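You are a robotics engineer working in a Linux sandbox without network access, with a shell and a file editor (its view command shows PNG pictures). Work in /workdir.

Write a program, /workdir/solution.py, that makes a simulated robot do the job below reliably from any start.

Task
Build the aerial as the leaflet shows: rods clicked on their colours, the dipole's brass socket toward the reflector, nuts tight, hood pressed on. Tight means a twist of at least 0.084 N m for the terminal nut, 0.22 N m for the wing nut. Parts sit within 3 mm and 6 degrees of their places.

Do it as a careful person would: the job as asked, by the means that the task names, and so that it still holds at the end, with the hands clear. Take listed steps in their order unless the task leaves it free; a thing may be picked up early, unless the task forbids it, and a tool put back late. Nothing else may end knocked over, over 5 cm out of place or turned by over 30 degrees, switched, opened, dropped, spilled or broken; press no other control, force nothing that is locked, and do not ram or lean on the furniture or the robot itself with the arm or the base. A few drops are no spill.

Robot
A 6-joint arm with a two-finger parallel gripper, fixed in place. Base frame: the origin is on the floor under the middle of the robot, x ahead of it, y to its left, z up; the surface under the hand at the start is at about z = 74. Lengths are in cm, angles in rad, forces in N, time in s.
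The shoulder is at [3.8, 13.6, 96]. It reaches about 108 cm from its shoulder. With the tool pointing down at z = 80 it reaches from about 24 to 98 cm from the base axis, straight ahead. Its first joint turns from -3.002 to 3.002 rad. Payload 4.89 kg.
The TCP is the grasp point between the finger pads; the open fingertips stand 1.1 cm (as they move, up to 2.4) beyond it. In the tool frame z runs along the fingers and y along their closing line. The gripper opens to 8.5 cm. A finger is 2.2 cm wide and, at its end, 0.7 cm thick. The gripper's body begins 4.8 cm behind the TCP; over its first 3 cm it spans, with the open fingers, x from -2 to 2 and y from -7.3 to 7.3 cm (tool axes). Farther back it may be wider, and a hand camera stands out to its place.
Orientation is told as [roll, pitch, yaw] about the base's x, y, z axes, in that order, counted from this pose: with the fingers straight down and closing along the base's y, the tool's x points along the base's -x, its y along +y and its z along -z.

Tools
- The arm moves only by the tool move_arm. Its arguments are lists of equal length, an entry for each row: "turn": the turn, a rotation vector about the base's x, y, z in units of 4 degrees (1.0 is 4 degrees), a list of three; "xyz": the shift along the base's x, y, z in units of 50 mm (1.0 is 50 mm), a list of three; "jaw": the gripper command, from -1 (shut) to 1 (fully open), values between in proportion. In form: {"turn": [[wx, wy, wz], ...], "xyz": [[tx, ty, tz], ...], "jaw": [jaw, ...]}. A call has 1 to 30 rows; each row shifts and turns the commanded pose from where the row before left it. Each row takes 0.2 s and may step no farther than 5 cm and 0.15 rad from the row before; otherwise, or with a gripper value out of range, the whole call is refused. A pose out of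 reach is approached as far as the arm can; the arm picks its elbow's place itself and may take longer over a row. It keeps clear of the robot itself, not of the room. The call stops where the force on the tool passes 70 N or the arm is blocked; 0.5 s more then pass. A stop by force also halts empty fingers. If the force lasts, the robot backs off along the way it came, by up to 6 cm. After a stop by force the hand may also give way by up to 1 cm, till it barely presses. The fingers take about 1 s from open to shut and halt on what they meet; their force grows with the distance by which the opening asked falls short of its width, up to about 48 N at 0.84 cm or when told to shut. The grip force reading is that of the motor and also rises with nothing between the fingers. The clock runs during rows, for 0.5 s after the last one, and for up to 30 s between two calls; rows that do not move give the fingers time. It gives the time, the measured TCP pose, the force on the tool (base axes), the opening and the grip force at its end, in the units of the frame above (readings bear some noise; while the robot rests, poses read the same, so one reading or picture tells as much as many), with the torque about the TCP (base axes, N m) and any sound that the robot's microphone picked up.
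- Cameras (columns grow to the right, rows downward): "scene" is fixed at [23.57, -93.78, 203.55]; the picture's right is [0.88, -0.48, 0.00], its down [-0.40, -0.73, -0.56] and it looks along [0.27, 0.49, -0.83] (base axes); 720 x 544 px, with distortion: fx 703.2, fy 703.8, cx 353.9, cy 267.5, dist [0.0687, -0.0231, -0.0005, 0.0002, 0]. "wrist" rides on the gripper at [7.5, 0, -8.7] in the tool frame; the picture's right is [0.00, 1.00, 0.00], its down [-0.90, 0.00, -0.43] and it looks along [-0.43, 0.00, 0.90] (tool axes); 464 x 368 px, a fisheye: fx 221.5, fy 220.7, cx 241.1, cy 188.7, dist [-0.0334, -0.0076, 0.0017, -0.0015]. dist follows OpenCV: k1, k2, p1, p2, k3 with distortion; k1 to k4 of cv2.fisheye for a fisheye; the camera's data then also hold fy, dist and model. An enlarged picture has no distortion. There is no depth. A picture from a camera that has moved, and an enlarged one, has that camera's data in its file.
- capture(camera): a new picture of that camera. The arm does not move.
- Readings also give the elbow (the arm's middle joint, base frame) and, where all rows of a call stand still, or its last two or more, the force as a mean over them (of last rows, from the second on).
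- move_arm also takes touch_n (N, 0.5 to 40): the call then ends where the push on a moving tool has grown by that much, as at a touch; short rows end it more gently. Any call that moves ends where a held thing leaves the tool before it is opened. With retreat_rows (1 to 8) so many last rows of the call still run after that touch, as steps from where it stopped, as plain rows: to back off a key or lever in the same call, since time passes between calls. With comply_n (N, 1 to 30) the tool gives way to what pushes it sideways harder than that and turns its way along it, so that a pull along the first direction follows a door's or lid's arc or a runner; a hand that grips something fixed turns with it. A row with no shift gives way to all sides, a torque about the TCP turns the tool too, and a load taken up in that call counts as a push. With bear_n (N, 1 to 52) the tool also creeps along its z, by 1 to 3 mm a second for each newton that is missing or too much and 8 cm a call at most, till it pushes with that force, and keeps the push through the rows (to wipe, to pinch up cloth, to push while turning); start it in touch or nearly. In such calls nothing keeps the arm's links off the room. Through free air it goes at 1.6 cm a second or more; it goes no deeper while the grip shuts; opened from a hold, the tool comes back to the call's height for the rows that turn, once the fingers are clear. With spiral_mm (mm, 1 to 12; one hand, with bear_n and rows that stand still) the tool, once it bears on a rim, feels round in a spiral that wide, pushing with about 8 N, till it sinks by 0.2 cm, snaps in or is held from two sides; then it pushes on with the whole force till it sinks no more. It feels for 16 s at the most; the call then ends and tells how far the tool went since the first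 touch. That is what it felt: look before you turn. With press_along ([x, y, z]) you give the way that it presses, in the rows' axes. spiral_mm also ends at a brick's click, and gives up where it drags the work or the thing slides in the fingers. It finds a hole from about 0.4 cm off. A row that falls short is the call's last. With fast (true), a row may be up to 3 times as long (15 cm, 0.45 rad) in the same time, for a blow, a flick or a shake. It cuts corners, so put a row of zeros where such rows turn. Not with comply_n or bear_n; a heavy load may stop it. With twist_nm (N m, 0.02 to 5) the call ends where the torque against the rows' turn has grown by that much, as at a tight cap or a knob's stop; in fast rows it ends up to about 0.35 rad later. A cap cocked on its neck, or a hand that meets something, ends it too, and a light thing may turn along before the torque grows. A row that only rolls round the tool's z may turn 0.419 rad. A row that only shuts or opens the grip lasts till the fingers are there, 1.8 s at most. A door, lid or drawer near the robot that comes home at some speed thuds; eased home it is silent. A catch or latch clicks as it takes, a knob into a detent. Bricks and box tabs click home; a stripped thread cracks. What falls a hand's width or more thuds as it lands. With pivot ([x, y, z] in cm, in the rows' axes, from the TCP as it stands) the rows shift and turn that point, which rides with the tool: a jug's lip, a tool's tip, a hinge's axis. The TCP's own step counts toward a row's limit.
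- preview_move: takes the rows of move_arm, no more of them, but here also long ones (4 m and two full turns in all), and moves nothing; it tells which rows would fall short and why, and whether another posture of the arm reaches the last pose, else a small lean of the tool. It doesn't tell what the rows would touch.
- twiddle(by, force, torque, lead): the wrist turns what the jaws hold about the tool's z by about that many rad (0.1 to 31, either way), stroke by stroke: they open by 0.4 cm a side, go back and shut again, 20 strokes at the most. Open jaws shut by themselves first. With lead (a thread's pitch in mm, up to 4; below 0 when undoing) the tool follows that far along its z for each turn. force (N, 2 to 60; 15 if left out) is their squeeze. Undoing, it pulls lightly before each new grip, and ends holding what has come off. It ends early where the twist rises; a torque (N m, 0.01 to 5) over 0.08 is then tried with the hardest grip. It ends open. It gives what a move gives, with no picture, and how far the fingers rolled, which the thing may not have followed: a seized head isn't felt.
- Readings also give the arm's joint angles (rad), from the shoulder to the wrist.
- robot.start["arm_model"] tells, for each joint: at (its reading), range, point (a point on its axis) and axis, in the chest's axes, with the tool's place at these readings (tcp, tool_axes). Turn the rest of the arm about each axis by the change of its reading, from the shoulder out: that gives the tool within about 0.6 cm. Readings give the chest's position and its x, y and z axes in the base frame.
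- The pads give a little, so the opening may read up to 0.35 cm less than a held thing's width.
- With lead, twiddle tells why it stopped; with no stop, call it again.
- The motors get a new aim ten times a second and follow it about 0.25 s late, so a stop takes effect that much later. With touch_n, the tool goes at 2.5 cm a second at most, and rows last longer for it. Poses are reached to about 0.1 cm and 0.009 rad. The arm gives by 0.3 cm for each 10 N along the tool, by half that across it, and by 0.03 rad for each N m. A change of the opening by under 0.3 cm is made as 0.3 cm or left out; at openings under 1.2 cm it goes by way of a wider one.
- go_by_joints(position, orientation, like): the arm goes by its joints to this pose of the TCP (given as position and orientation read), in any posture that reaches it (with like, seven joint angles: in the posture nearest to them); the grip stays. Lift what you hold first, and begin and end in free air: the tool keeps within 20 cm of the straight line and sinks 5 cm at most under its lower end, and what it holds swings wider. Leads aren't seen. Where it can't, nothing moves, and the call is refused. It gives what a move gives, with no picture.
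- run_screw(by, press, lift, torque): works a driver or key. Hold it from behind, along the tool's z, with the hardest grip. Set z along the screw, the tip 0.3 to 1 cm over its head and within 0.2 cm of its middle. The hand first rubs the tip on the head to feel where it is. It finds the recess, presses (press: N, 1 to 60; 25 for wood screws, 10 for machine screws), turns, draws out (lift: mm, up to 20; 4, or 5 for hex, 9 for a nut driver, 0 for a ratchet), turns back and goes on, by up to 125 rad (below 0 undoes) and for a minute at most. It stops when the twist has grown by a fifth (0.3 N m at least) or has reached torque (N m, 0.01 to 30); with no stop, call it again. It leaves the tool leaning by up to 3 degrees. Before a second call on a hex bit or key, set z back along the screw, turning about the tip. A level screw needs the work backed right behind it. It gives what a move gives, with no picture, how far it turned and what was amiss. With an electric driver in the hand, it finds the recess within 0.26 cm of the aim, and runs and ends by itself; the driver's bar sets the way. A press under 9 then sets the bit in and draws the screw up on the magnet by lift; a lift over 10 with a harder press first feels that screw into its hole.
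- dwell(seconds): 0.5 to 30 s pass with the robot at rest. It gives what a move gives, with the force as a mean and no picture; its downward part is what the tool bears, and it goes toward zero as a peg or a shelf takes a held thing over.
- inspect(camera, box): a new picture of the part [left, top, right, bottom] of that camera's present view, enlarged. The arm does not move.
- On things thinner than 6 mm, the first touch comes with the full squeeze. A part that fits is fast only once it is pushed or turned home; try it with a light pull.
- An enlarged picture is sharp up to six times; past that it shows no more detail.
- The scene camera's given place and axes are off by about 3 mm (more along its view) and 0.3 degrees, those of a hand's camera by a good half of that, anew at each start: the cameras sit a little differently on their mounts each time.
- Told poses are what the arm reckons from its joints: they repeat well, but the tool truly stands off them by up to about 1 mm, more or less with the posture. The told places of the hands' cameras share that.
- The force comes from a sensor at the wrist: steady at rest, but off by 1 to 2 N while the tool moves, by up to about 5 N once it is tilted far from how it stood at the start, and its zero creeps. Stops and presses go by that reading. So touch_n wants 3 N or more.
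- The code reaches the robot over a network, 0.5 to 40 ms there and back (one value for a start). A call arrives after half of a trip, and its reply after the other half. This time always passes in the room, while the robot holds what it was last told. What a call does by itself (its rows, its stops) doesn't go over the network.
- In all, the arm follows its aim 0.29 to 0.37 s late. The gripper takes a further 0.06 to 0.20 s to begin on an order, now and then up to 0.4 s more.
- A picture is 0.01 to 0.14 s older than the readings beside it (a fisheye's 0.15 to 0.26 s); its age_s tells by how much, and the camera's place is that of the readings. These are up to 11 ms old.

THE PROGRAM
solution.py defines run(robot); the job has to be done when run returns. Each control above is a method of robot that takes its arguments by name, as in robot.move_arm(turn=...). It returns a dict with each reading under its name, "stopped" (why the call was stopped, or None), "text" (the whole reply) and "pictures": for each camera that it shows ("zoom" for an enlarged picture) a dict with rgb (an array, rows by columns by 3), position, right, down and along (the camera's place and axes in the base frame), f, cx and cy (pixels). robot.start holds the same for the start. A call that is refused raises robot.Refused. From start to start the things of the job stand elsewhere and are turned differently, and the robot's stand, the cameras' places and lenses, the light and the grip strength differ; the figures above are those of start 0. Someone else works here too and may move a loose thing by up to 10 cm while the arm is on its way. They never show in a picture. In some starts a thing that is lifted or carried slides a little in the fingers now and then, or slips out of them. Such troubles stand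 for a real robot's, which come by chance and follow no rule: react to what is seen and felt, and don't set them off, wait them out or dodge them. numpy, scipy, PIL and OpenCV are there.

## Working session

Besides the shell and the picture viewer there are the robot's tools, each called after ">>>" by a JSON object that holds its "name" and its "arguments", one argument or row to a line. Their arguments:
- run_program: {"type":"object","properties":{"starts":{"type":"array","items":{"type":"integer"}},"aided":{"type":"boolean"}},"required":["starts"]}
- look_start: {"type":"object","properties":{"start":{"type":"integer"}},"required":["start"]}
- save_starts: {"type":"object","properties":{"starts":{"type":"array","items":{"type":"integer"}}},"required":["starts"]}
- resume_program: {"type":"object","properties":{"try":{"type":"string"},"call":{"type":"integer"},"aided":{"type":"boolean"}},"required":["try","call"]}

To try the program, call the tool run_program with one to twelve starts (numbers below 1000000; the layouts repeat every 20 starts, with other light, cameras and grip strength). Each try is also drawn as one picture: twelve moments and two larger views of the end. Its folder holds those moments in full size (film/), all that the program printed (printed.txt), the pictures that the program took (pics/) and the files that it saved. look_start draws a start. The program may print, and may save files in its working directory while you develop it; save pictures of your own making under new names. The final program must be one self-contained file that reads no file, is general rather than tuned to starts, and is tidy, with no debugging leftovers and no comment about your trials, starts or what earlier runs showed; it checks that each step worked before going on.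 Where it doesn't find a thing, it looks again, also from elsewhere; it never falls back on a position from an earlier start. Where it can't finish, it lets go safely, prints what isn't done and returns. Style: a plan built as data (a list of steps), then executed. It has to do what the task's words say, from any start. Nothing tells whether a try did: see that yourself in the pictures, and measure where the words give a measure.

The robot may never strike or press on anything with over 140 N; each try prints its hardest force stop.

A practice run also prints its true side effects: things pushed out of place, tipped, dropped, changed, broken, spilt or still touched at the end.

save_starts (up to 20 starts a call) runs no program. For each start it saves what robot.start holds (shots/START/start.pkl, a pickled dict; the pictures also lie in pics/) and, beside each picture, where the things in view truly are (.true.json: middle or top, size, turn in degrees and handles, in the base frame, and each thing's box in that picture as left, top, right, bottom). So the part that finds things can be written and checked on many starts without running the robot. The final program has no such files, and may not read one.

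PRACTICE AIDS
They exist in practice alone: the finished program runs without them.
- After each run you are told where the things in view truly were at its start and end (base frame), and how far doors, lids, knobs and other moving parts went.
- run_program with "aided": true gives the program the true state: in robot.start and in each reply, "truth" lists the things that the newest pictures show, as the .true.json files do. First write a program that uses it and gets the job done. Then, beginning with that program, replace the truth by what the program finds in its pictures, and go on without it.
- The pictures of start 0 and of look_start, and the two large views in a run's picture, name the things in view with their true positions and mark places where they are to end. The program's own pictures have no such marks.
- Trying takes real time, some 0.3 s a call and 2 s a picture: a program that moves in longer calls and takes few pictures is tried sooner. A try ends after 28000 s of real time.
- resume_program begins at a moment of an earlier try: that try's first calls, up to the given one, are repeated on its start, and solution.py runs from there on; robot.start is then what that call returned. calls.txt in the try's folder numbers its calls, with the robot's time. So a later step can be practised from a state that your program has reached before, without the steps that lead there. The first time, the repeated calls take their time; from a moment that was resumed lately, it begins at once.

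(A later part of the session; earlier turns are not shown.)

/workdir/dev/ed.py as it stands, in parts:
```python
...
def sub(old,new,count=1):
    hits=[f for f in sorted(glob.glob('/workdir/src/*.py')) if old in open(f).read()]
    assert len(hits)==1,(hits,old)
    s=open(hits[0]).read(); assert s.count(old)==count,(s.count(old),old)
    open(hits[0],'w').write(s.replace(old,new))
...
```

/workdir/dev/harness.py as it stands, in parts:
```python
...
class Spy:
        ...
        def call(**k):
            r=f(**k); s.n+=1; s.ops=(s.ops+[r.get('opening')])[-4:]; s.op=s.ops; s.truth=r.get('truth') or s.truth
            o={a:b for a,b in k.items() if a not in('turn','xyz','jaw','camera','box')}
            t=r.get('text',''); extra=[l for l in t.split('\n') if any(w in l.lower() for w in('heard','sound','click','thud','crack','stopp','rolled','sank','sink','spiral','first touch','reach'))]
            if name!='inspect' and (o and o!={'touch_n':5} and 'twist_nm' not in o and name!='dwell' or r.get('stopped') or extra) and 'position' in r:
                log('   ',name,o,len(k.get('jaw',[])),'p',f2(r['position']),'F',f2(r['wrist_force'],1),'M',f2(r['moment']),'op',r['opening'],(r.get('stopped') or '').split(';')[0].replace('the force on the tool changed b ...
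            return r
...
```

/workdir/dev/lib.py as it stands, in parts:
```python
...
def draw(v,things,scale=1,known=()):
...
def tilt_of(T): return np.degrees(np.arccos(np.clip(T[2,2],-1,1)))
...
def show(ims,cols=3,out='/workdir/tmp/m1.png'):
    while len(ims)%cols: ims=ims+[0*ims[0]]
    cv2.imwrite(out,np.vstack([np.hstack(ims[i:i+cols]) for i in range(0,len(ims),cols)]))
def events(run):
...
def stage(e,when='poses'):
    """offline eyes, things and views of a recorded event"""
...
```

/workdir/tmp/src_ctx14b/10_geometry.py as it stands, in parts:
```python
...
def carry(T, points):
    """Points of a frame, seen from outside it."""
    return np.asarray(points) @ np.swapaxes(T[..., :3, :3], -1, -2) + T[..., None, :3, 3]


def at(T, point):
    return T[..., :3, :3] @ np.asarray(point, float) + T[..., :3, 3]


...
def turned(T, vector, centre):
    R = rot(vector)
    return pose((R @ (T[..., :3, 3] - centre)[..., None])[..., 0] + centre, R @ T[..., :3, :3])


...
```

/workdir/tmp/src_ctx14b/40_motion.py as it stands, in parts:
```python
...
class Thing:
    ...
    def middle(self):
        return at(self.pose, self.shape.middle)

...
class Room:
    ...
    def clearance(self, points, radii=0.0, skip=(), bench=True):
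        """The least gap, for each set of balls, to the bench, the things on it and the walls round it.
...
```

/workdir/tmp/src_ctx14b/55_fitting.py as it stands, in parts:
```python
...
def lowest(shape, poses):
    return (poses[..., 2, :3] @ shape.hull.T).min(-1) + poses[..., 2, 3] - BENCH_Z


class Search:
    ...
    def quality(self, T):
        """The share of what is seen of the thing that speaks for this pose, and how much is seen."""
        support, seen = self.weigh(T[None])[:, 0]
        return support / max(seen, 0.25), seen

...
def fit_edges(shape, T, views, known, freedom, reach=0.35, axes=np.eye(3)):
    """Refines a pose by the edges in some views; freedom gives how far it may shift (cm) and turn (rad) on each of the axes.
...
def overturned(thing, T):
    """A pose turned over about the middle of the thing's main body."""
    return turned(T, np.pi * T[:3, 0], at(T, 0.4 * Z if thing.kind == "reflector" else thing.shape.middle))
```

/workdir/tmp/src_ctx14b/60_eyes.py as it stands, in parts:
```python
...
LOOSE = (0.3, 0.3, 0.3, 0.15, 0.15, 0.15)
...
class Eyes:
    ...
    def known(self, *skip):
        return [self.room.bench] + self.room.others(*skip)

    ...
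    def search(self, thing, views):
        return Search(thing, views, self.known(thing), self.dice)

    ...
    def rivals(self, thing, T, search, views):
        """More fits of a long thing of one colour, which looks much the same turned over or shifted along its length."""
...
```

```bash
cd /workdir && cat src/55_fitting.py
```

```text
# ---------------------------------------------------------------- finding a thing's pose

WOODEN = ("board", "long batten", "short batten")
FLAT = ("jig", "leaflet", *WOODEN)
STEADY = ("dipole", "hood", "balun", "reflector")

# A wing nut on its side may roll on its hub by this much, till a wing meets the bench.
WING_ROLL = 0.29


def rests_of(kind):
    """The axes with which a kind of thing can lie on the bench; upright comes first."""
    rolled = rot(np.array(both(WING_ROLL))[:, None] * Z) @ X
    ways = {"hood": [X / 2, Y / 2], "dipole": [Y / 2, Y / 1.2], "wing nut": [X / 2, X / 1.5, *rolled / 2]}
    sides = np.pi * np.array(ways.get(kind, [Y / 2]))
    return rot([0 * X] if kind in FLAT else [0 * X, *sides, *-sides, np.pi * Y])


def laid(shape, middles, axes, lifts=0.0):
    """Poses with these axes whose middles lie over these places, and whose lowest points are at the lifts."""
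    places = middles - axes @ shape.middle
    places[..., 2] = BENCH_Z + np.asarray(lifts) - (axes[..., 2, :] @ shape.hull.T).min(-1)
    return pose(places, axes)


def lowest(shape, poses):
    return (poses[..., 2, :3] @ shape.hull.T).min(-1) + poses[..., 2, 3] - BENCH_Z


class Search:
    """Breeds poses of a thing till they explain the colours in some views."""

    def __init__(self, thing, views, known, dice):
        self.kind, self.shape, self.dice = thing.kind, thing.shape, dice
        self.evidence = [Evidence(view, self.shape, known) for view in views]
        self.area = self.shape.shown.sum(1).max()

    def weigh(self, poses, samples=None):
        count = len(self.shape.skin)
        some = slice(None) if samples is None or samples >= count else self.dice.permutation(count)[:samples]
        scale = count / min(samples or count, count)
        return sum(e.weigh(poses, some) for e in self.evidence) * scale / self.area

    def score(self, poses, samples=None):
        """The evidence for each pose, less what is unlikely in it: lying high or askew, or turned as this thing seldom is."""
        support, seen = self.weigh(poses, samples)
        askew = np.sqrt(np.maximum(1 - np.abs(poses[:, 2, :3]).max(-1) ** 2, 0))
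        toppled = (self.kind in STEADY) * (poses[:, 2, 2] < 0.5)
        averted = (self.kind == "leaflet") * (np.sum(poses[:, :2, 1] * poses[:, :2, 3], -1) < 0)
        rolled = (self.kind == "reflector") * np.abs(poses[:, 2, 0] * poses[:, 2, 2])
        doubt = 0.03 * lowest(self.shape, poses) + 0.12 * (np.minimum(askew, 0.3) + toppled) + 0.3 * rolled + averted
        surplus = support - seen * doubt - 0.2
        return np.where(surplus > 0, surplus, surplus / (seen + 0.2))

    def quality(self, T):
        """The share of what is seen of the thing that speaks for this pose, and how much is seen."""
        support, seen = self.weigh(T[None])[:, 0]
        return support / max(seen, 0.25), seen

    def seeds(self, allowed, count):
        """Poses that put some point of the thing where its colour shows; most lie flat on the bench."""
        shape, dice, loose = self.shape, self.dice, self.kind not in FLAT
        eyes, places, areas = np.split(np.concatenate([e.spots() for e in self.evidence]), [3, 6], axis=1)
        areas = areas[:, 0] * allowed(places)
        if not areas.any():
            return np.zeros((0, 4, 4))
        crowd = np.unique(np.round(places[:, :2] / 3), axis=0, return_inverse=True)[1].ravel()
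        odds = areas / np.sqrt(np.bincount(crowd, areas)[crowd] + 1e-9)
        chosen = dice.choice(len(places), count, p=odds / odds.sum())
        pitches = loose * dice.normal(0, 0.4, (count, 1)) * (dice.random((count, 1)) < 0.25)
        axes = rot(dice.uniform(-np.pi, np.pi, (count, 1)) * Z) @ rot(pitches * X) @ dice.choice(rests_of(self.kind), count)
        poses = laid(shape, np.zeros((count, 3)), axes, loose * dice.choice([0, 0, 0, 0, 3, 6], count))
        main = shape.skin[self.evidence[0].colour_of == 0, :3]
        anchors = at(poses, shape.middle) + 0.7 * (axes @ (dice.choice(main, count) - shape.middle)[..., None])[..., 0] + 0.3 * Z
        eyes, rays = eyes[chosen], (places - eyes)[chosen]
        return shifted(poses, eyes + rays * (anchors - eyes)[:, 2:] / rays[:, 2:] - anchors)

    def offspring(self, poses, stride):
        n, shape, dice = len(poses), self.shape, self.dice
        sizes = stride * np.exp(dice.uniform(-2.2, 0, (n, 1)))
        halves = (shape.high - shape.low) / 2
        axes, lifts = poses[:, :3, :3], lowest(shape, poses)
        steps = axes @ (sizes * dice.normal(size=(n, 3)) * np.sqrt(halves / halves.mean()))[..., None]
        middles = at(poses, shape.middle) + steps[..., 0]
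        axes = rot(sizes * dice.normal(size=(n, 1)) / shape.radius * Z) @ axes
        leap = dice.random(n)
        if self.kind in FLAT:
            return laid(shape, middles, rot(np.pi * (leap < 0.1)[:, None] * Z) @ axes)
        levers = np.sqrt(np.square(halves).sum() - np.square(halves))
        axes = axes @ rot(1.5 * sizes * dice.normal(size=(n, 3)) / levers * (dice.random((n, 3)) < 0.3))
        flips = np.eye(3)[dice.choice(3, n, p=halves / halves.sum())] * dice.integers(1, 4, (n, 1)) * np.pi / 2
        axes = axes @ rot(flips * (leap < 0.12)[:, None])
        nearest = np.eye(3)[np.abs(axes[:, 2]).argmax(-1)] * np.sign(axes[:, 2])
        axes = rot(swing_onto((axes @ nearest[..., None])[..., 0], Z) * (leap > 0.85)[:, None]) @ axes
        tops = np.where(lifts > 2.5, 11, 3)
        lifts = lifts + 1.5 * sizes[:, 0] * dice.normal(size=n) * (dice.random(n) < 0.35)
        return laid(shape, middles, axes, np.clip(lifts, 0, tops) * (dice.random(n) > 0.1))

    def distinct(self, poses, scores, count, apart):
        """The best poses that differ from each other."""
        order = np.argsort(-scores)[:400]
        marks = carry(poses[order], self.shape.middle + np.diag(np.maximum(self.shape.high - self.shape.low, 3) / 2))
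        keep, free = [], np.ones(len(order), bool)
        while free.any() and len(keep) < count:
            keep.append(free.argmax())
            free &= np.linalg.norm(marks - marks[keep[-1]], axis=-1).max(-1) > apart
        return poses[order[keep]]

    def run(self, allowed, guesses=(), count=8000):
        """The best pose, or None where nothing of the thing's colour shows."""
        poses = np.concatenate([self.seeds(allowed, count), np.reshape(guesses, (-1, 4, 4))])
        if not len(poses):
            return None
        poses = np.concatenate([self.distinct(poses, self.score(poses, 120), 40, 1.2), np.reshape(guesses, (-1, 4, 4))])
        size = 0.5 + 0.1 * self.shape.radius
        for keep, stride, samples in [(20, 1.5, 150)] * 3 + [(10, 1.0, 250)] * 4 + [(4, 0.6, 500)] * 4 + [(1, 0.3, 900)] * 3:
            brood = np.repeat(poses, 120000 // samples // len(poses), 0)
            poses = np.concatenate([poses, self.offspring(brood, stride * size)])
            poses = self.distinct(poses, self.score(poses, samples) - 9 * ~allowed(at(poses, self.shape.middle)), keep, 1.2)
        return poses[0]


def contour(shape, T, view, depth):
    """The edges of a shape that a view shows: places, unit normals in the picture, and weights."""
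    eye = at(inv(T), view.eye)
    core, tangent, first, second, rounding = np.split(shape.edges, [3, 6, 9, 12], axis=1)
    sight = unit(eye - core)
    facing = np.c_[np.sum(first * sight, -1), np.sum(second * sight, -1)]
    bulge, across = unit(first + second), unit(np.cross(tangent, sight))
    across *= np.where(np.sum(across * bulge, -1) < 0, -1, 1)[:, None]
    crease = (facing > 0.08).all(-1)
    places = core + rounding * np.where(crease[:, None], bulge, across)
    lit = (np.c_[first @ T[2, :3], second @ T[2, :3]] > 0.4) & (facing > 0)
    mirror = np.array([s.colour == "metal" and not s.round for s in shape.solids])[shape.edge_solid]
    weights = np.where(mirror, np.where(lit.any(-1), 1.0, 0.15), np.where(crease, 0.25, 1.0))
    weights = np.where(shape.edge_solid < 0, 1.0, weights) * (facing.max(-1) >= 0)
    weights *= np.linalg.norm(np.cross(tangent, sight), axis=-1) * ~shape.hides(places, eye, shape.edge_solid)
    places = carry(T, places)
    pixels, distance = view.project(places)
    cells, inside = view.cells(pixels)
    weights *= inside & (distance < depth[cells] + 0.4)
    along = unit(view.project(places + 0.01 * tangent @ T[:3, :3].T)[0] - pixels)
    keep = weights > 0.05
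    return places[keep], (along[:, ::-1] * [1, -1])[keep], weights[keep]


def common_shift(strength, normals, weights, reach):
    """The shift of all edge samples together that puts most of them on edges, as an offset along each normal."""
    shifts = np.array(list(itertools.product(np.linspace(-reach, reach, 21), repeat=2)))
    shifts = shifts[np.linalg.norm(shifts, axis=1) <= reach]
    widened = maximum_filter1d(strength, 2 * int(reach / 16) + 1, axis=1)
    cells = np.round(normals @ shifts.T).astype(int) + strength.shape[1] // 2
    votes = weights @ np.take_along_axis(widened, cells, 1) * (1 - 0.3 * np.square(shifts / reach).sum(-1))
    return normals @ shifts[votes.argmax()]


def edge_offsets(view, pixels, normals, weights, reach):
    """How far along each normal the matching edge lies, in pixels, and how far that may be trusted (0 to 1)."""
    steps = np.arange(-np.ceil(reach) - 4, np.ceil(reach) + 5)
    lines = pixels[:, None] + steps[:, None] * normals[:, None]
    profile = sum(cv2.remap(view.smooth, (lines + side * (normals[:, ::-1] * [1, -1])[:, None]).astype(np.float32), None,
                            cv2.INTER_LINEAR, borderMode=cv2.BORDER_REPLICATE) for side in (-2, 0, 2)) / 3
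    slope = np.linalg.norm(profile[:, 2:] - profile[:, :-2], axis=-1)
    left, middle, right = slope[:, :-2], slope[:, 1:-1], slope[:, 2:]
    clarity = middle ** 2 / (middle ** 2 + 0.04 ** 2)
    strength = clarity * middle ** 0.3
    apart = (steps[2:-2] - common_shift(strength, normals, weights, reach)[:, None]) / max(0.6 * reach, 2.0)
    peaks = (middle >= left) & (middle >= right)
    best = (np.arange(len(pixels)), np.argmax(strength * peaks * np.exp(-np.square(apart)), -1))
    between = (right - left)[best] / np.maximum(2 * (2 * middle - left - right)[best], 1e-6)
    return steps[2:-2][best[1]] + np.clip(between, -0.5, 0.5), (clarity * peaks / (1 + np.square(2 * apart)))[best]


def nudged(T, step, centre):
    return shifted(turned(T, step[3:], centre), step[:3])


def edge_equations(shape, T, view, depth, reach):
    """Weighted rows that tie a small shift and turn of the pose, about its middle, to the edges seen (in cm)."""
    places, normals, weights = contour(shape, T, view, depth)
    if len(places) < 4:
        return np.zeros((0, 3)), np.zeros((0, 3)), np.zeros(0), np.zeros(0), np.zeros(2)
    pixels, distance = view.project(places)
    scale = view.f / np.median(distance)
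    offsets, clarity = edge_offsets(view, pixels, normals, weights, max(reach * scale, 1.0))
    planes = np.c_[normals, -np.sum(normals * (pixels - view.centre), -1) / view.f] @ view.camera[:3, :3].T
    planes *= (view.f / distance / scale)[:, None]
    trust = weights * clarity
    return places, planes, offsets / scale, trust * min(scale / 30, 1.5) ** 2, np.array([trust.sum(), weights.sum()])


def fit_edges(shape, T, views, known, freedom, reach=0.35, axes=np.eye(3)):
    """Refines a pose by the edges in some views; freedom gives how far it may shift (cm) and turn (rad) on each of the axes.

    Returns the pose and the share of its edges that were found.
    """
    depths = [cv2.erode(view.expect(known)[0], np.ones((3, 3))).ravel() for view in views]
    springs = np.kron(np.eye(2), axes) * 0.03 / freedom
    stiffness, moved = springs @ springs.T, np.zeros(6)
    for span in np.geomspace(reach, 0.05, 8):
        centre = at(T, shape.middle)
        *columns, tallies = zip(*(edge_equations(shape, T, view, depth, span) for view, depth in zip(views, depths)))
        places, planes, offsets, trust = map(np.concatenate, columns)
        rows = np.c_[planes, np.cross(places - centre, planes)]
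        step = np.linalg.solve(rows.T * trust @ rows + stiffness, rows.T * trust @ offsets - stiffness @ moved)
        T, moved = nudged(T, step, centre), moved + step
    found, shown = sum(tallies) + np.array([0, 1e-6])
    return T, found / shown


def fit_mount(jig, views, known, gains):
    """The correction of the camera's mount with which views of the jig from several sides agree; refines the jig's pose."""
    stiffness = np.diag((0.25 / np.array([2, 2, 0.015, 0.0005, 0.0005, 0.1, 0.2, 0.2, 0.2, 0.004, 0.004, 0.004])) ** 2)
    correction, moved = pose(), np.zeros(12)
    jig.pose = laid(jig.shape, jig.middle(), rot(swing_onto(jig.pose[:3, 2], Z)) @ jig.pose[:3, :3])
    depths = [cv2.erode(view.expect(known)[0], np.ones((3, 3))).ravel() for view in views]
    for span in np.geomspace(1.2, 0.05, 10):
        centre, normal, right = jig.middle(), stiffness.copy(), -stiffness @ moved
        for view, depth in zip(views, depths):
            places, planes, offsets, trust, _ = edge_equations(jig.shape, jig.pose, view, depth, span)
            axes = view.tool[:3, :3]
            rows = np.c_[planes, np.cross(places - centre, planes), -planes @ axes, -np.cross(places - view.eye, planes) @ axes]
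            normal, right = normal + rows.T * trust @ rows, right + rows.T * trust @ offsets
        step = np.linalg.solve(normal, right)
        jig.pose, moved = nudged(jig.pose, step[:6], centre), moved + step
        correction = nudged(correction, step[6:], at(correction, views[0].told[:3, 3]))
        for view in views:
            view.adjust(correction, gains)
    return correction


def reds_at(view, places):
    """The red channel of a view at a grid of places."""
    pixels = view.project(places)[0].astype(np.float32)
    return cv2.remap(view.rgb, pixels, None, cv2.INTER_LINEAR, borderMode=cv2.BORDER_REPLICATE)[..., 0]


def knurl_lead(T, views):
    """How much rougher the side of a terminal nut looks on its upper half than on its lower."""
    roughness = np.full(2, 1e-3)
    for view in views:
        eye = at(inv(T), view.eye)
        angles = np.arctan2(eye[1], eye[0]) + np.linspace(-0.9, 0.9, 37)
        for half, heights in enumerate((np.linspace(0.15, 0.6, 6), np.linspace(1.0, 1.55, 6))):
            places = np.array([np.c_[0.64 * np.cos(angles), 0.64 * np.sin(angles), np.full(37, z)] for z in heights])
            shades = np.log(reds_at(view, carry(T, places)).mean(0) + 20)
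            roughness[half] += np.sort(np.abs(np.diff(shades[::2], 2)))[:-3].mean()
    return np.log(roughness[1] / roughness[0])


def hollow_lead(T, views):
    """How much more the underside of a hood than its top looks like a bright rim round a dark hollow."""
    square, lead = ring(1, 9, 48) / np.abs(ring(1, 9, 48)).max(-1, keepdims=True), 0.0
    borders = np.array([square * (SHAPES["hood"].high - inset) for inset in (0.06, 0.15, 0.5, 0.7)])
    for view in views:
        for side, height in ((-1, 0), (1, SHAPES["hood"].high[2])):
            shades = np.log(reds_at(view, carry(T, borders + height * Z)) + 10.0)
            facing = side * unit(at(inv(T), view.eye) - height * Z)[2]
            lead -= side * max(facing, 0) * (np.median(shades[:2].max(0) - shades[2:].mean(0)) - 0.25)
    return lead


def plain_lead(T, views):
    """How much plainer the upturned top of a reflector looks than its underside would, with the legs standing across it."""
    strips = np.array([np.linspace((x, -2.5, 0.8), (x, 2.5, 0.8), 51) for x in both(0.55)])
    shades = np.log([reds_at(view, carry(T, strips)) + 20.0 for view in views])
    ridges = np.sort(np.abs(shades[..., 2:] - shades[..., :-2]))[..., -6:].mean(-1).min()
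    return (0.15 - ridges) * (T[2, 2] > 0.7)


def overturned(thing, T):
    """A pose turned over about the middle of the thing's main body."""
    return turned(T, np.pi * T[:3, 0], at(T, 0.4 * Z if thing.kind == "reflector" else thing.shape.middle))
```

```bash
cd /workdir && cat src/60_eyes.py
```

```text
# ---------------------------------------------------------------- looking

PLAN_AXIS = np.arange(-170.0, 171.0)
PLAN = np.stack([*np.meshgrid(PLAN_AXIS, PLAN_AXIS), np.full((len(PLAN_AXIS),) * 2, BENCH_Z)], -1)


def greenish(rgb):
    shades = np.log(rgb + 4.0)
    over_red, over_blue = shades[..., 1] - shades[..., 0], shades[..., 1] - shades[..., 2]
    return (over_red > 0.2) & (over_red < 0.75) & (over_blue > -0.03) & (over_red + 2 * over_blue > 0.38) & (rgb[..., 1] > 35)


def green_plan(picture):
    """A picture as a plan of the bench's level: 1 where it shows green, below 0 where it doesn't, 0 outside it."""
    local = carry(inv(camera_of(picture)), PLAN)
    angle = np.arctan2(np.linalg.norm(local[..., :2], axis=-1), local[..., 2])[..., None]
    off = angle if picture.get("model") == "fisheye" else np.tan(np.minimum(angle, 1.0))
    off = off * (1 + np.polyval([*picture.get("dist", (0, 0))[1::-1], 0], off ** 2))
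    pixels = np.where(angle < 1.15, unit(local[..., :2]) * off * picture["f"] + [picture["cx"], picture["cy"]], -9)
    green = greenish(cv2.GaussianBlur(picture["rgb"], (0, 0), 1.2)).astype(np.float32)
    return cv2.remap(1.4 * green - 0.4, pixels.astype(np.float32), None, cv2.INTER_LINEAR)


def bench_in(pictures):
    """The bench's pose, with y pointing away from the robot; None if too little of it shows."""
    plans = np.array([green_plan(picture) for picture in pictures])
    plan = np.where(plans.max(0) > 0, plans.max(0), plans.min(0))
    best, found = 0.35, None
    for axes in rot(np.radians(np.arange(-180.0, 0))[:, None] * Z):
        places = PLAN @ axes.T
        askew = cv2.remap(plan, (places[..., :2] - PLAN_AXIS[0]).astype(np.float32), None, cv2.INTER_LINEAR)
        cover = cv2.blur(askew, tuple(int(n) for n in 2 * BENCH_HALF), borderType=cv2.BORDER_CONSTANT)
        if cover.max() > best:
            best, found = cover.max(), pose(places.reshape(-1, 3)[cover.argmax()], axes)
    if found is not None and inv(found)[1, 3] > 0:
        found = found @ pose(axes=rot(np.pi * Z))
    return found


SIGHTS = unit([(-0.09, 0.45, 1), (-0.58, 0, 1), (-0.09, -0.45, 1)])
AHEAD = unit([(-0.14, 0, 1)])
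SURVEY_FLOOR = 102.5

# For each view round the jig: the place on the boom that it looks at, and how far along the boom and aside the camera stands.
SITE_VIEWS = [(-4, -18, 7), (-4, 0, 16), (1, 18, 7), (10, 0, 16), (25, 0, 16),
              (25, 0, -16), (10, 0, -16), (1, 18, -7), (-4, 0, -16), (-4, -18, -7)]

FOUND = 0.2
LEVEL = (0.5, 0.5, 0.005, 0.001, 0.001, 0.05)
FLUSH = (0.5, 0.5, 0.002, 0.001, 0.001, 0.1)
NUDGED = (0.1, 0.1, 0.005, 0.003, 0.003, 0.01)
PINCHED = (0.02, 0.05, 0.002, 0.0005, 0.002, 0.0005)
SIDEWAYS = (0.03, 0.3, 0.001, 0.0001, 0.0001, 0.0001)
SLID = (0.1, 0.05, 0.1, 0.0005, 0.05, 0.0005)
LOOSE = (0.3, 0.3, 0.3, 0.15, 0.15, 0.15)
LEADS = {"nut": knurl_lead, "hood": hollow_lead, "reflector": plain_lead}


class Eyes:
    """Finds things with the wrist camera and keeps their poses in the room up to date."""

    def __init__(self, robot, arm, room):
        self.robot, self.arm, self.room = robot, arm, room
        self.lens = robot.start["pictures"]["wrist"]
        self.mount = inv(arm.tool) @ camera_of(self.lens)
        self.correction, self.gains = pose(), np.ones(3)
        self.dice = np.random.default_rng(1)

    def known(self, *skip):
        return [self.room.bench] + self.room.others(*skip)

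    def view(self, target, radius):
        """An enlarged picture of what lies within a radius of the target."""
        local = at(inv(self.arm.tool @ self.mount), target)
        angle = np.arctan2(np.hypot(*local[:2]), local[2])
        angle *= 1 + np.polyval([*self.lens["dist"][::-1], 0], angle ** 2)
        half = np.clip(self.lens["f"] * np.arctan(radius / np.linalg.norm(local)), 39, 130)
        middle = np.array([self.lens["cx"], self.lens["cy"]]) + self.lens["f"] * angle * unit(local[:2])
        middle = np.clip(middle, half, np.array(self.lens["rgb"].shape[1::-1]) - half)
        reply = self.robot.inspect(camera="wrist", box=np.r_[middle - half, middle + half].tolist())
        view = View(reply["pictures"]["zoom"], self.arm.tool, self.arm.opening)
        view.adjust(self.correction, self.gains)
        return view

    def stances(self, target, sights, yaws, tilts, distances, banks=(0,)):
        """Sets of tool poses, each set with one orientation, that have the target in these sights; and how awkward each is."""
        outward = target - self.room.linkage.base
        choices = itertools.product(yaws, np.radians(tilts), np.radians(banks), distances)
        yaw, tilt, bank, distance = np.array(list(choices)).T[..., None]
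        azimuth = np.arctan2(outward[1], outward[0])
        axes = rot(azimuth * Z) @ rot(bank * X - tilt * Y) @ rot(yaw * Z) @ TOOL_DOWN
        places = target - (distance[..., None] * sights + self.mount[:3, 3]) @ np.swapaxes(axes, 1, 2)
        costs = 0.1 * np.abs(yaw - yaws[0]) + 0.4 * np.abs(tilt) + 2 * np.abs(bank) + 0.6 * np.log(distance)
        return pose(places, axes[:, None]), costs[:, 0]

    def find_bench(self):
        """Finds the bench in the first pictures, or else with the hand raised and turned; returns the pictures."""
        pictures = list(self.robot.start["pictures"].values())
        for yaw in (0.8, -1.6, 0.8):
            self.room.bench.pose = bench_in(pictures)
            if self.room.bench.pose is not None:
                return pictures
            self.arm.move(pose((*self.arm.aim[:2, 3], 120), rot(yaw * Z) @ self.arm.aim[:3, :3]), rest=2)
            pictures += [self.robot.capture(camera=name)["pictures"][name] for name in ("scene", "wrist")]
        raise Setback("the bench is not to be seen")

    def look(self, target, radius, tools, costs, floor):
        """A list with the view from the cheapest tool pose that has room and keeps the hand above a floor; empty if none does."""
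        balls = hand_balls(FULL_OPENING)
        high = (carry(tools, balls[:, :3])[..., 2] - balls[:, 3]).min(-1) > floor
        costs = np.where(high & (self.room.gap(tools, FULL_OPENING) > 2.5), costs, np.inf)
        if not np.isfinite(costs.min()):
            return []
        self.arm.travel(tools[costs.argmin()])
        return [self.view(target, radius)]

    def overview(self, yaw):
        """Views of the whole bench, taken from above everything on it."""
        targets = [(x, -18, 0) for x in np.linspace(-50, 50, 5)] + [(x, 14, 0) for x in np.linspace(50, -50, 5)]
        targets, views = carry(self.room.bench.pose, targets), []
        first = np.linalg.norm(targets - self.arm.aim[:3, 3], axis=1).argmin()
        self.arm.spread()
        self.arm.travel(self.room.raised(self.arm.aim, SURVEY_FLOOR - BENCH_Z, FULL_OPENING, None))
        for target in np.roll(targets, -first, 0):
            tools, costs = self.stances(target, AHEAD, [yaw, 0.0], range(-20, 50, 10), (42, 48, 56))
            views += self.look(target, 26, tools[:, 0], costs, SURVEY_FLOOR)
        return views

    def site_views(self):
        """Close views of the jig from all round, which show what lies on it or under the aerial."""
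        views = []
        self.arm.spread()
        for x, along, aside in SITE_VIEWS:
            target, eye = carry(self.room.things["jig"].pose, [(x, 0, 2), (x + along, aside, 28)])
            yaws, banks = np.radians([0, 60, -60, 120, -120]), (0, 20, -20, 35, -35)
            tools, costs = self.stances(target, AHEAD, yaws, range(-30, 50, 10), (31,), banks)
            costs += np.linalg.norm(at(tools[:, 0], self.mount[:3, 3]) - eye, axis=1) / 3
            views += self.look(target, 9, tools[:, 0], costs, BENCH_Z + 15)
        return views

    def begin(self):
        """Finds the bench, the light and the things; returns the views that show them."""
        pictures = self.find_bench()
        views = self.overview(0.0)
        refined = bench_in(pictures + [view.picture for view in views])
        self.room.bench.pose = self.room.bench.pose if refined is None else refined
        pixels = np.concatenate([view.small[self.room.inland(view.floor()) > 2] for view in views])
        self.gains = BENCH_GREEN / np.median(pixels[greenish(pixels)], 0)
        self.correct(self.correction, views)
        self.identify(views)
        return views

    def survey(self, of_site):
        """Looks over the aerial's site, or over the whole bench with the camera turned another way."""
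        self.identify(self.site_views() if of_site else self.overview(self.dice.uniform(-1.2, 1.2)))

    def search(self, thing, views):
        return Search(thing, views, self.known(thing), self.dice)

    def gone(self, thing, views):
        quality, seen = self.search(thing, views).quality(thing.pose)
        return seen > 0.6 and quality < (0.45 if thing.kind in WOODEN else 0)

    def identify(self, views):
        """Seeks each thing that has no pose yet or is no longer where it was; doubtful finds get a second search."""
        loose = [t for t in self.room.things.values() if not t.built]
        for thing in [t for t in loose if t.pose is not None and self.gone(t, views)]:
            thing.pose = None
        sought = [t for t in loose if t.pose is None]
        for _ in range(2):
            doubtful = []
            for thing in sought:
                search = self.search(thing, views)
                guesses, thing.pose = thing.guesses(), None
                T = search.run(lambda places: self.room.may_hold(thing, places) & thing.possible(places), guesses)
                quality, seen = (0, 0) if T is None else search.quality(T)
                if quality > FOUND and seen > 0.4:
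                    thing.pose = self.aligned(thing, T, views)
                doubtful += [thing] * int(quality < 0.5)
            sought = doubtful
        for thing in [t for t in sought if t.pose is None]:
            thing.missed.clear()

    def aligned(self, thing, T, views):
        """Draws the pose of a flat thing onto its edges. The leaflet's print misleads, so it is tried from several places."""
        if thing.kind == "leaflet":
            fits = [fit_edges(thing.shape, T @ pose(step * Y), views, self.known(thing), LEVEL, 1.5) for step in np.arange(-4.5, 2, 1.5)]
            T = max(fits, key=lambda fit: fit[1])[0]
        return fit_edges(thing.shape, T, views, self.known(thing), LEVEL, 0.8)[0] if thing.kind in FLAT else T

    @staticmethod
    def off_centre(view):
        """How far to the side of the tool's axis a view shows the middle between the fingers."""
        pads = view.tool @ pose([(0, y, fingertip(view.opening)) for y in both(view.opening / 2 + 0.36)])
        fits = [fit_edges(SHAPES["pad"], T, [view], [], SIDEWAYS, 0.25, view.tool[:3, :3])[0] for T in pads]
        return np.mean((inv(view.tool) @ fits)[:, 1, 3])

    def correct(self, correction, views):
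        self.correction = correction
        for view in views:
            view.adjust(correction, self.gains)

    def calibrate(self, earlier):
        """Sees the jig and the fingers from several sides, which tells how the camera sits; then corrects the poses."""
        jig, views, fingers = self.room.things["jig"], [], []
        for yaw, x in ((-1.6, 14.0), (0.0, 2.0), (1.6, 8.0)):
            target = at(jig.pose, (x, 0, BOOM_TOP))
            tools, costs = self.stances(target, SIGHTS, [yaw, 0.7 * yaw, 0.4 * yaw], (0, 15, 30), (19, 24))
            costs[self.room.gap(tools, FULL_OPENING).min(-1) < 2.5] = np.inf
            for tool in tools[costs.argmin()] if np.isfinite(costs.min()) else []:
                self.arm.travel(tool)
                views += [self.view(target, 10), self.view(target, 5)]
            fingers.append(self.view(at(self.arm.tool, fingertip(FULL_OPENING) * Z), FULL_OPENING / 2 + 1.5))
        self.correct(fit_mount(jig, views, self.known(jig), self.gains), fingers)
        aside = np.clip(np.median([self.off_centre(view) for view in fingers]), -0.15, 0.15)
        self.correct(shifted(self.correction, -aside * Y), earlier + views)
        jig.pose = fit_edges(jig.shape, jig.pose, views, self.known(jig), LEVEL, 0.2)[0]
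        for thing in self.room.others(jig):
            freedom = LEVEL if thing.kind in FLAT else LOOSE
            thing.pose = fit_edges(thing.shape, thing.pose, earlier, self.known(thing), freedom, 0.6)[0]

    def viewpoints(self, thing, yaw):
        """Three tool poses from which as much as may be of a thing shows; None if the hand can't get near."""
        target, shape = thing.middle(), thing.shape
        yaws = wrap(yaw + np.radians([0, 45, -45, 90, -90, 135, -135]))
        tools, costs = self.stances(target, SIGHTS, yaws, (0, 15, 30, 45, -25), (21, 26, 33), (0, 25, -25))
        marks = carry(thing.pose, shape.skin[self.dice.permutation(len(shape.skin))[:50], :3]) + 0.2 * Z
        near = [t for t in self.room.others(thing) if t.distance(target[None], 20)[0] < 20]
        best, chosen = np.inf, None
        for i in np.argsort(costs):
            if costs[i] < best and self.room.gap(tools[i], FULL_OPENING).min() > 2.2:
                hidden = np.mean([np.any([t.shape.hides(carry(inv(t.pose), marks), at(inv(t.pose), eye)) for t in near], 0)
                                  for eye in at(tools[i], self.mount[:3, 3])])
                best, chosen = min((best, chosen), (costs[i] + 1.5 * hidden + 3 * hidden ** 2, i), key=lambda pair: pair[0])
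        return None if chosen is None else tools[chosen]

    def follow(self, things, views):
        """Seeks near by those of the things that the views show to have moved."""
        for thing in [t for t in things if not t.built and t.pose is not None and self.gone(t, views)]:
            search, before = self.search(thing, views), thing.middle()
            T = search.run(lambda places: np.linalg.norm(places - before, axis=-1) < 14 + thing.shape.radius)
            thing.pose = self.aligned(thing, T, views) if T is not None and search.quality(T)[0] > FOUND + 0.1 else None

    def study(self, thing, yaw=0.0):
        """Measures a thing's pose from close by; tells whether it was there to be measured."""
        before, wide, close = thing.middle(), [], []
        self.arm.spread()
        tools = self.viewpoints(thing, yaw)
        if tools is None:
            return thing.lose()
        for tool in tools if gap(self.arm.aim, tools[0])[0] < gap(self.arm.aim, tools[-1])[0] else tools[::-1]:
            self.arm.travel(tool)
            wide.append(self.view(before, max(11, thing.shape.radius + 2)))
            close.append(self.view(before, min(thing.shape.radius + 1.6, 4.8)))
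        self.follow([thing] + self.room.others(thing), wide)
        if thing.pose is None or np.linalg.norm(thing.middle() - before) > 1.5:
            return False
        views = close + wide if thing.shape.radius > 4 else close
        search = self.search(thing, views)
        T = search.run(lambda places: np.linalg.norm(places - before, axis=-1) < 3 + 0.3 * thing.shape.radius, [thing.pose], 4000)
        fits = [self.settled(thing, *fit_edges(thing.shape, T, views, self.known(thing), LOOSE), views)]
        fits += self.rivals(thing, T, search, views) if thing.kind in ("reflector", "dipole") else []
        T, edges = max(fits, key=lambda fit: search.quality(fit[0])[0] + fit[1])
        thing.pose = self.right_way_round(thing, T, search, close)
        if search.quality(thing.pose)[0] + edges < 0.55 or edges < 0.25 or self.room.buried(thing, thing.middle()[None])[0]:
            return thing.lose()
        return np.linalg.norm(thing.middle() - before) < 1.5

    def settled(self, thing, T, edges, views):
        """The pose laid flat on the bench, where that fits the edges about as well and clashes with nothing."""
        upward = T[:3, :3] @ max(rests_of(thing.kind)[:, 2], key=lambda up: up @ T[2, :3])
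        swing = swing_onto(upward, Z)
        flat = laid(thing.shape, at(T, thing.shape.middle), rot(swing) @ T[:3, :3])
        flat, share = fit_edges(thing.shape, flat, views, self.known(thing), FLUSH, 0.2 + 1.5 * np.linalg.norm(swing))
        free = self.room.clearance(carry(flat, thing.shape.outline), 0.0, (thing,), bench=False) > -0.1
        return (flat, share) if free and share > 0.85 * edges else (shifted(T, max(-lowest(thing.shape, T), 0) * Z), edges)

    def rivals(self, thing, T, search, views):
        """More fits of a long thing of one colour, which looks much the same turned over or shifted along its length."""
        shape, known, across = thing.shape, self.known(thing), unit(np.cross(T[:3, 1], Z))
        level = np.c_[across, np.cross(Z, across), Z]
        middles = carry(pose(at(T, shape.middle), level), [(x, y, 0) for x in spread(1.6, 0.1) for y in spread(1.6, 0.15)])
        tipped = [rot(yaw * Z) @ level @ rest for rest in rests_of(thing.kind)[1:-1] for yaw in (0, np.pi)]
        grids = [laid(shape, middles, np.tile(axes, (len(middles), 1, 1))) for axes in tipped]
        loose = [T @ pose(y * Y) for y in both(0.45)] + [overturned(thing, T)] * (thing.kind == "reflector")
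        return ([fit_edges(shape, grid[search.score(grid).argmax()], views, known, FLUSH) for grid in grids]
                + [self.settled(thing, *fit_edges(shape, near, views, known, LOOSE), views) for near in loose])

    def locate(self, thing):
        """Measures a thing's pose, seeking it by turns over the whole bench and round the jig if need be."""
        turns = itertools.cycle((False, True))
        for attempt in range(6):
            if thing.pose is None:
                self.survey(next(turns))
            if thing.pose is not None and self.study(thing, self.dice.uniform(-1.5, 1.5) * (attempt > 1)):
                return
        raise Setback("the %s is not to be found" % thing.name)

    def still_there(self, thing):
        """Whether a picture of what lies before the fingers agrees with a thing's pose."""
        views = [self.view(self.focus(thing, thing.pose), min(thing.shape.radius + 1.5, 5))]
        T, edges = fit_edges(thing.shape, thing.pose, views, self.known(thing), NUDGED, 0.4, views[0].camera[:3, :3])
        quality, seen = self.search(thing, views).quality(T)
        moved = np.linalg.norm(at(T, thing.shape.middle) - thing.middle())
        return seen < 0.15 or (quality + edges > 0.2 and edges > 0.2 and moved < 0.35)

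    def in_hand(self, thing, hold):
        """How a thing sits in the fingers: as supposed but for a small sideways error, unless it has clearly slid."""
        tool, shape, known = self.arm.tool, thing.shape, self.known(thing)
        views = [self.view(self.focus(thing, tool @ hold), min(shape.radius + 1.5, 5))]
        near, share = fit_edges(shape, tool @ hold, views, known, PINCHED, 0.15, tool[:3, :3])
        far, better = max((fit_edges(shape, tool @ hold, views, known, SLID, reach, tool[:3, :3]) for reach in (0.5, 1.2)),
                          key=lambda fit: fit[1])
        return inv(tool) @ (far if better > share + 0.22 else near)

    def focus(self, thing, T):
        """The point of a thing's length that is nearest to the fingers."""
        along = at(inv(T), self.arm.tool[:3, 3])[1]
        return at(T, thing.shape.middle + Y * np.clip(along, *both(max(thing.shape.high[1] - 4, 0))))

    @staticmethod
    def right_way_round(thing, T, search, views):
        """Tells apart the poses of a thing that have almost the same outline."""
        if thing.kind == "dipole":
            twins = np.array([T, T @ pose(axes=rot(np.pi * Z))])
            return twins[search.weigh(twins)[0].argmax()]
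        if thing.kind in LEADS and LEADS[thing.kind](T, views) < 0:
            T = overturned(thing, T)
        if thing.kind == "nut":
            level = unit(np.cross(Z, T[:3, 2])) if abs(T[2, 2]) < 0.95 else T[:3, 1]
            return pose(T[:3, 3], np.c_[np.cross(level, T[:3, 2]), level, T[:3, 2]])
        return T
```

```bash
cd /workdir && cat > dev/t91.py <<'P'
# rival fits of a recorded study: t91.py run call...
exec(open('/workdir/dev/lib.py').read())
np.set_printoptions(precision=2,suppress=True,linewidth=200)
run='runs/'+sys.argv[1]; ims=[]
for e in events(run):
    if e['what']=='study' and str(e['n']) in sys.argv[2:]:
        E,TH,V=stage(e,'after'); t=TH[e['name']]; wide,close=V[0::2],V[1::2]; views=close+wide; S=E.search(t,views); T=t.pose; known=E.known(t)
        def row(tag,T,edges): print('%-10s'%tag,at(T,t.shape.middle),'tilt %3d lift %.2f q %.2f edges %.2f sum %.2f clear %.2f'%(tilt_of(T),lowest(t.shape,T),S.quality(T)[0],edges,S.quality(T)[0]+edges,E.room.clearance(carry(T,t.shape.outline),0.0,(t,),bench=False)))
        print(e['n'],'board',TH['board'].middle(),'dipole before',at(e['poses'][t.name],t.shape.middle),tilt_of(e['poses'][t.name]))
        row('chosen',*fit_edges(t.shape,T,views,known,LOOSE,0.1))
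        for f in E.rivals(t,T,S,views): row('rival',*f)
        best=[]
        for ang in np.radians([90,120,150,180,210,240,270]):
            for flip in (0,np.pi):
                U=turned(T,ang*T[:3,1],at(T,t.shape.middle)); U=turned(U,flip*Z,at(U,t.shape.middle))
                f=fit_edges(t.shape,U,views,known,LOOSE,0.8); f=fit_edges(t.shape,f[0],views,known,LOOSE); best.append(f); row('r%d/%d'%(np.degrees(ang),np.degrees(flip)),*f)
        ims+=[draw(v,[t],1,known) for v in close]
        t.pose=max(best,key=lambda f:S.quality(f[0])[0]+f[1])[0]; ims+=[draw(v,[t],1,known) for v in close]
show(ims,3)
P
timeout 300 python3 dev/t91.py 092_start1070 298; grep -n "dipole" src/20_shapes.py | cut -c1-200; grep -n "def dipole" -A14 src/20_shapes.py
```

```text
298 board [ 53.27 -51.71  74.41] dipole before [ 47.71 -52.13  76.36] 35.30056435331885
chosen     [ 47.76 -52.21  76.47] tilt  29 lift 0.12 q 0.75 edges 0.39 sum 1.14 clear -0.38
rival      [ 48.21 -51.21  76.6 ] tilt  90 lift -0.01 q 0.38 edges 0.20 sum 0.58 clear -0.39
rival      [ 47.43 -52.49  76.6 ] tilt  89 lift -0.01 q 0.38 edges 0.19 sum 0.57 clear -0.39
rival      [ 48.01 -51.7   76.19] tilt 150 lift 0.00 q 0.61 edges 0.32 sum 0.93 clear -0.39
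rival      [ 47.72 -52.28  76.19] tilt 150 lift -0.00 q 0.41 edges 0.25 sum 0.66 clear -0.39
rival      [ 47.91 -51.21  76.6 ] tilt  90 lift 0.00 q 0.41 edges 0.19 sum 0.60 clear -0.30
rival      [ 47.81 -51.11  76.6 ] tilt  89 lift -0.00 q 0.46 edges 0.21 sum 0.67 clear -0.30
rival      [ 47.84 -51.38  75.74] tilt 150 lift 0.00 q 0.43 edges 0.26 sum 0.69 clear -0.37
rival      [ 48.04 -52.55  75.74] tilt 150 lift 0.00 q 0.62 edges 0.31 sum 0.93 clear -0.37
rival      [ 47.99 -52.24  76.47] tilt  29 lift 0.12 q 0.75 edges 0.36 sum 1.10 clear -0.38
rival      [ 47.52 -52.17  76.46] tilt  29 lift 0.10 q 0.73 edges 0.35 sum 1.08 clear -0.40
r90/0      [ 47.69 -52.39  75.56] tilt  59 lift -1.27 q 0.64 edges 0.30 sum 0.94 clear -0.40
r90/180    [ 47.73 -52.35  76.92] tilt  58 lift 0.09 q 0.33 edges 0.26 sum 0.60 clear -0.40
r119/0     [ 47.7  -52.61  75.81] tilt  87 lift -0.87 q 0.51 edges 0.28 sum 0.78 clear -0.39
r119/180   [ 47.69 -52.69  75.42] tilt  96 lift -1.33 q 0.64 edges 0.28 sum 0.92 clear -0.40
r150/0     [ 47.67 -52.26  76.9 ] tilt 124 lift 0.32 q 0.30 edges 0.28 sum 0.58 clear -0.38
r150/180   [ 47.67 -52.52  75.55] tilt 125 lift -1.05 q 0.66 edges 0.31 sum 0.97 clear -0.39
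r180/0     [ 47.85 -51.29  76.97] tilt 151 lift 0.75 q 0.75 edges 0.44 sum 1.19 clear -0.04
r180/180   [ 47.71 -52.22  76.32] tilt 156 lift 0.07 q 0.46 edges 0.28 sum 0.74 clear -0.40
r210/0     [ 47.84 -51.28  76.93] tilt 155 lift 0.70 q 0.71 edges 0.38 sum 1.09 clear -0.10
r210/180   [ 47.71 -52.19  76.58] tilt 156 lift 0.73 q 0.73 edges 0.38 sum 1.11 clear -0.07
r239/0     [ 47.71 -51.34  76.43] tilt 163 lift 0.47 q 0.44 edges 0.30 sum 0.74 clear -0.33
r239/180   [ 47.75 -52.16  76.49] tilt 151 lift 0.75 q 0.78 edges 0.45 sum 1.23 clear -0.04
r270/0     [ 47.73 -51.92  74.78] tilt 126 lift -1.62 q 0.69 edges 0.33 sum 1.02 clear -0.40
r270/180   [ 47.74 -52.44  77.07] tilt 122 lift 0.60 q 0.46 edges 0.30 sum 0.75 clear -0.19
170:def dipole_shape():
215:    "dipole": dipole_shape(),
224:SEATS = {"reflector": (STUD_X, 0, BOOM_TOP), "wing nut": (STUD_X, 0, 6.8), "dipole": (0, 0, BOOM_TOP), "balun": (0, 0, 8.0),
170:def dipole_shape():
171-    bend = [(1.5 * np.cos(a), 9.05 + 1.5 * np.sin(a)) for a in np.linspace(0, np.pi, 7)]
172-    path = [(1.5, 3.7)] + bend + [(-1.5, 3.7)]
173-    loops = [tube("metal", (a[0], s * a[1], 0.9), (b[0], s * b[1], 0.9), 0.3) for s in both(1) for a, b in zip(path, path[1:])]
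174-    return Shape([box("black", both(2.1), both(3.7), (0, 1.6), 0.15), box("black", both(1.87), both(3.47), (1.4, 2.0), 0.08),
175-                  tube("brass", (-2.1, 0, 1.0), (-3.1, 0, 1.0), 0.45)] + saddle("black", 3.0) + loops
176-                 + [tube("metal", (0, y, 2.0), (0, y, 3.05), 0.2) for y in both(2.1)], spacing=0.7)
177-
178-
179-def jig_shape():
180-    bands = [box(colour, (x - 1.5, x + 1.5), both(0.76), (4.49, 6.01), 0.1) for colour, x in STATIONS.items()]
181-    borders = [stripe((x + end, 0.76 * n[1], 5.25 + 0.76 * n[2]), np.cross(X, n), 0.62, n)
182-               for x in STATIONS.values() for end in both(1.5) for n in (Y, Z, -Y)]
183-    pips = [tube("metal", (x, 0, 6), (x, 0, 6.38), 0.3) for x in STATIONS.values()]
184-    posts = [box("navy", (x - 0.75, x + 0.75), both(1.72), (0.6, 5.45), 0.12) for x in (-4.4, 20.25)]
```

View /workdir/tmp/m1.png

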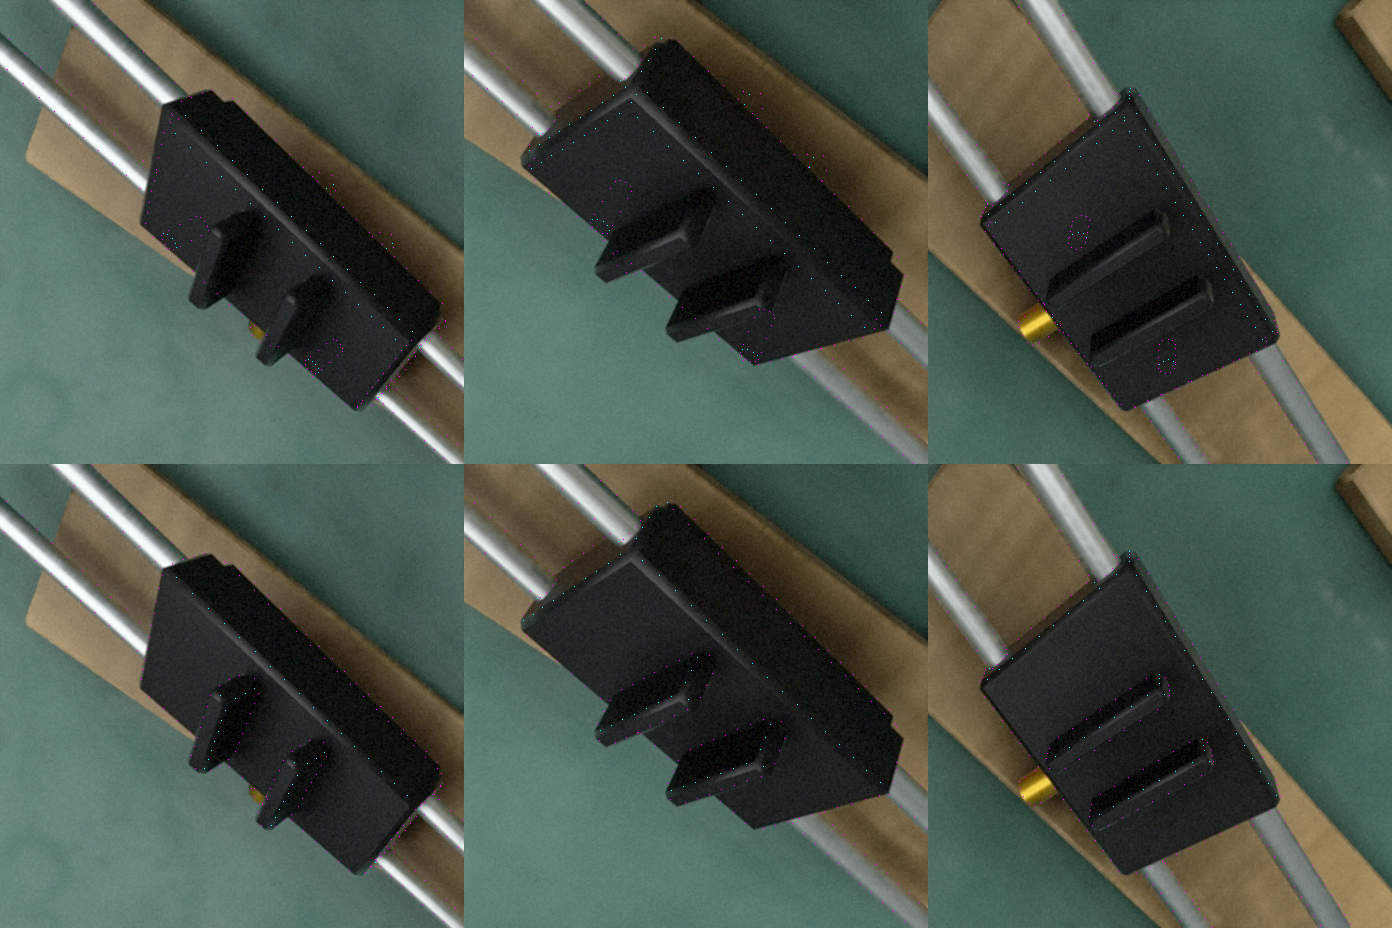

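```bash
cd /workdir && cat dev/ed.py | head -30; cat > tmp/e1.py <<'P'
exec(open('/workdir/dev/ed.py').read())
sub('src/55_fitting.py','''    return turned(T, np.pi * T[:3, 0], at(T, 0.4 * Z if thing.kind == "reflector" else thing.shape.middle))''','''    return turned(T, np.pi * T[:3, 0], at(T, {"reflector": 0.4 * Z, "dipole": 0.85 * Z}.get(thing.kind, thing.shape.middle)))''')
sub('src/60_eyes.py',''' + [overturned(thing, T)] * (thing.kind == "reflector")''',''' + [overturned(thing, T)]''')
P
ls -d runs/*/events.pkl | wc -l; for r in runs/*/; do [ -f $r/events.pkl ] && [ -d $r/pics ] && [ $(ls $r/pics | wc -l) -gt 10 ] && echo -n "$(basename $r) "; done | fold -w 200; df -h /workdir | tail -1
```

```text
import glob
def sub(old,new,count=1):
    hits=[f for f in sorted(glob.glob('/workdir/src/*.py')) if old in open(f).read()]
    assert len(hits)==1,(hits,old)
    s=open(hits[0]).read(); assert s.count(old)==count,(s.count(old),old)
    open(hits[0],'w').write(s.replace(old,new))
def between(start,end,new):
    hits=[f for f in sorted(glob.glob('/workdir/src/*.py')) if start in open(f).read()]
    assert len(hits)==1,(hits,start)
    s=open(hits[0]).read(); i=s.index(start); j=len(s) if end is None else s.index(end,i+1)
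    open(hits[0],'w').write(s[:i]+new+s[j:])
124
037_start62 037_start63 037_start66 037_start69 039_start61 039_start64 039_start65 039_start67 039_start68 039_start70 040_start68 041_start68 042_start71 042_start72 042_start73 042_start74 042_star
t75 042_start76 044_start74 044_start76 044_start77 044_start78 044_start79 044_start80 045_start76 045_start81 045_start82 045_start83 045_start84 045_start86 045_start87 045_start88 045_start89 045_
start90 045_start96 050_start101 050_start102 050_start103 050_start104 050_start105 050_start107 051_start105 052_start105 053_start105 054_start103 054_start107 054_start108 054_start109 054_start11
0 054_start112 055_start109 056_start108 057_start112 058_start112 059_start110 060_start107 061_start103 062_start1000 062_start1001 062_start1002 062_start1003 062_start1004 062_start1005 063_start1
000 064_start1005 065_start1006 065_start1007 065_start1008 065_start1009 065_start1010 065_start1011 066_start1012 066_start1013 066_start1014 066_start1015 066_start1016 066_start1017 068_start1000 
068_start1001 068_start1002 068_start1003 069_start1000 069_start1002 069_start1004 069_start1005 070_start1005 072_start1029 077_start1002 077_start1004 077_start1009 077_start1013 078_start1029 079_
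start1030 079_start1031 079_start1032 079_start1033 079_start1034 079_start1035 080_start1030 081_start1035 082_start1036 082_start1037 082_start1038 082_start1039 082_start1040 082_start1041 084_star
t1036 084_start1042 084_start1043 084_start1044 084_start1045 084_start1046 091_start1059 091_start1060 091_start1061 091_start1062 091_start1063 091_start1064 092_start1065 092_start1066 092_start106
7 092_start1068 092_start1069 092_start1070 /dev/vda        252G   13G   69G  16% /
```

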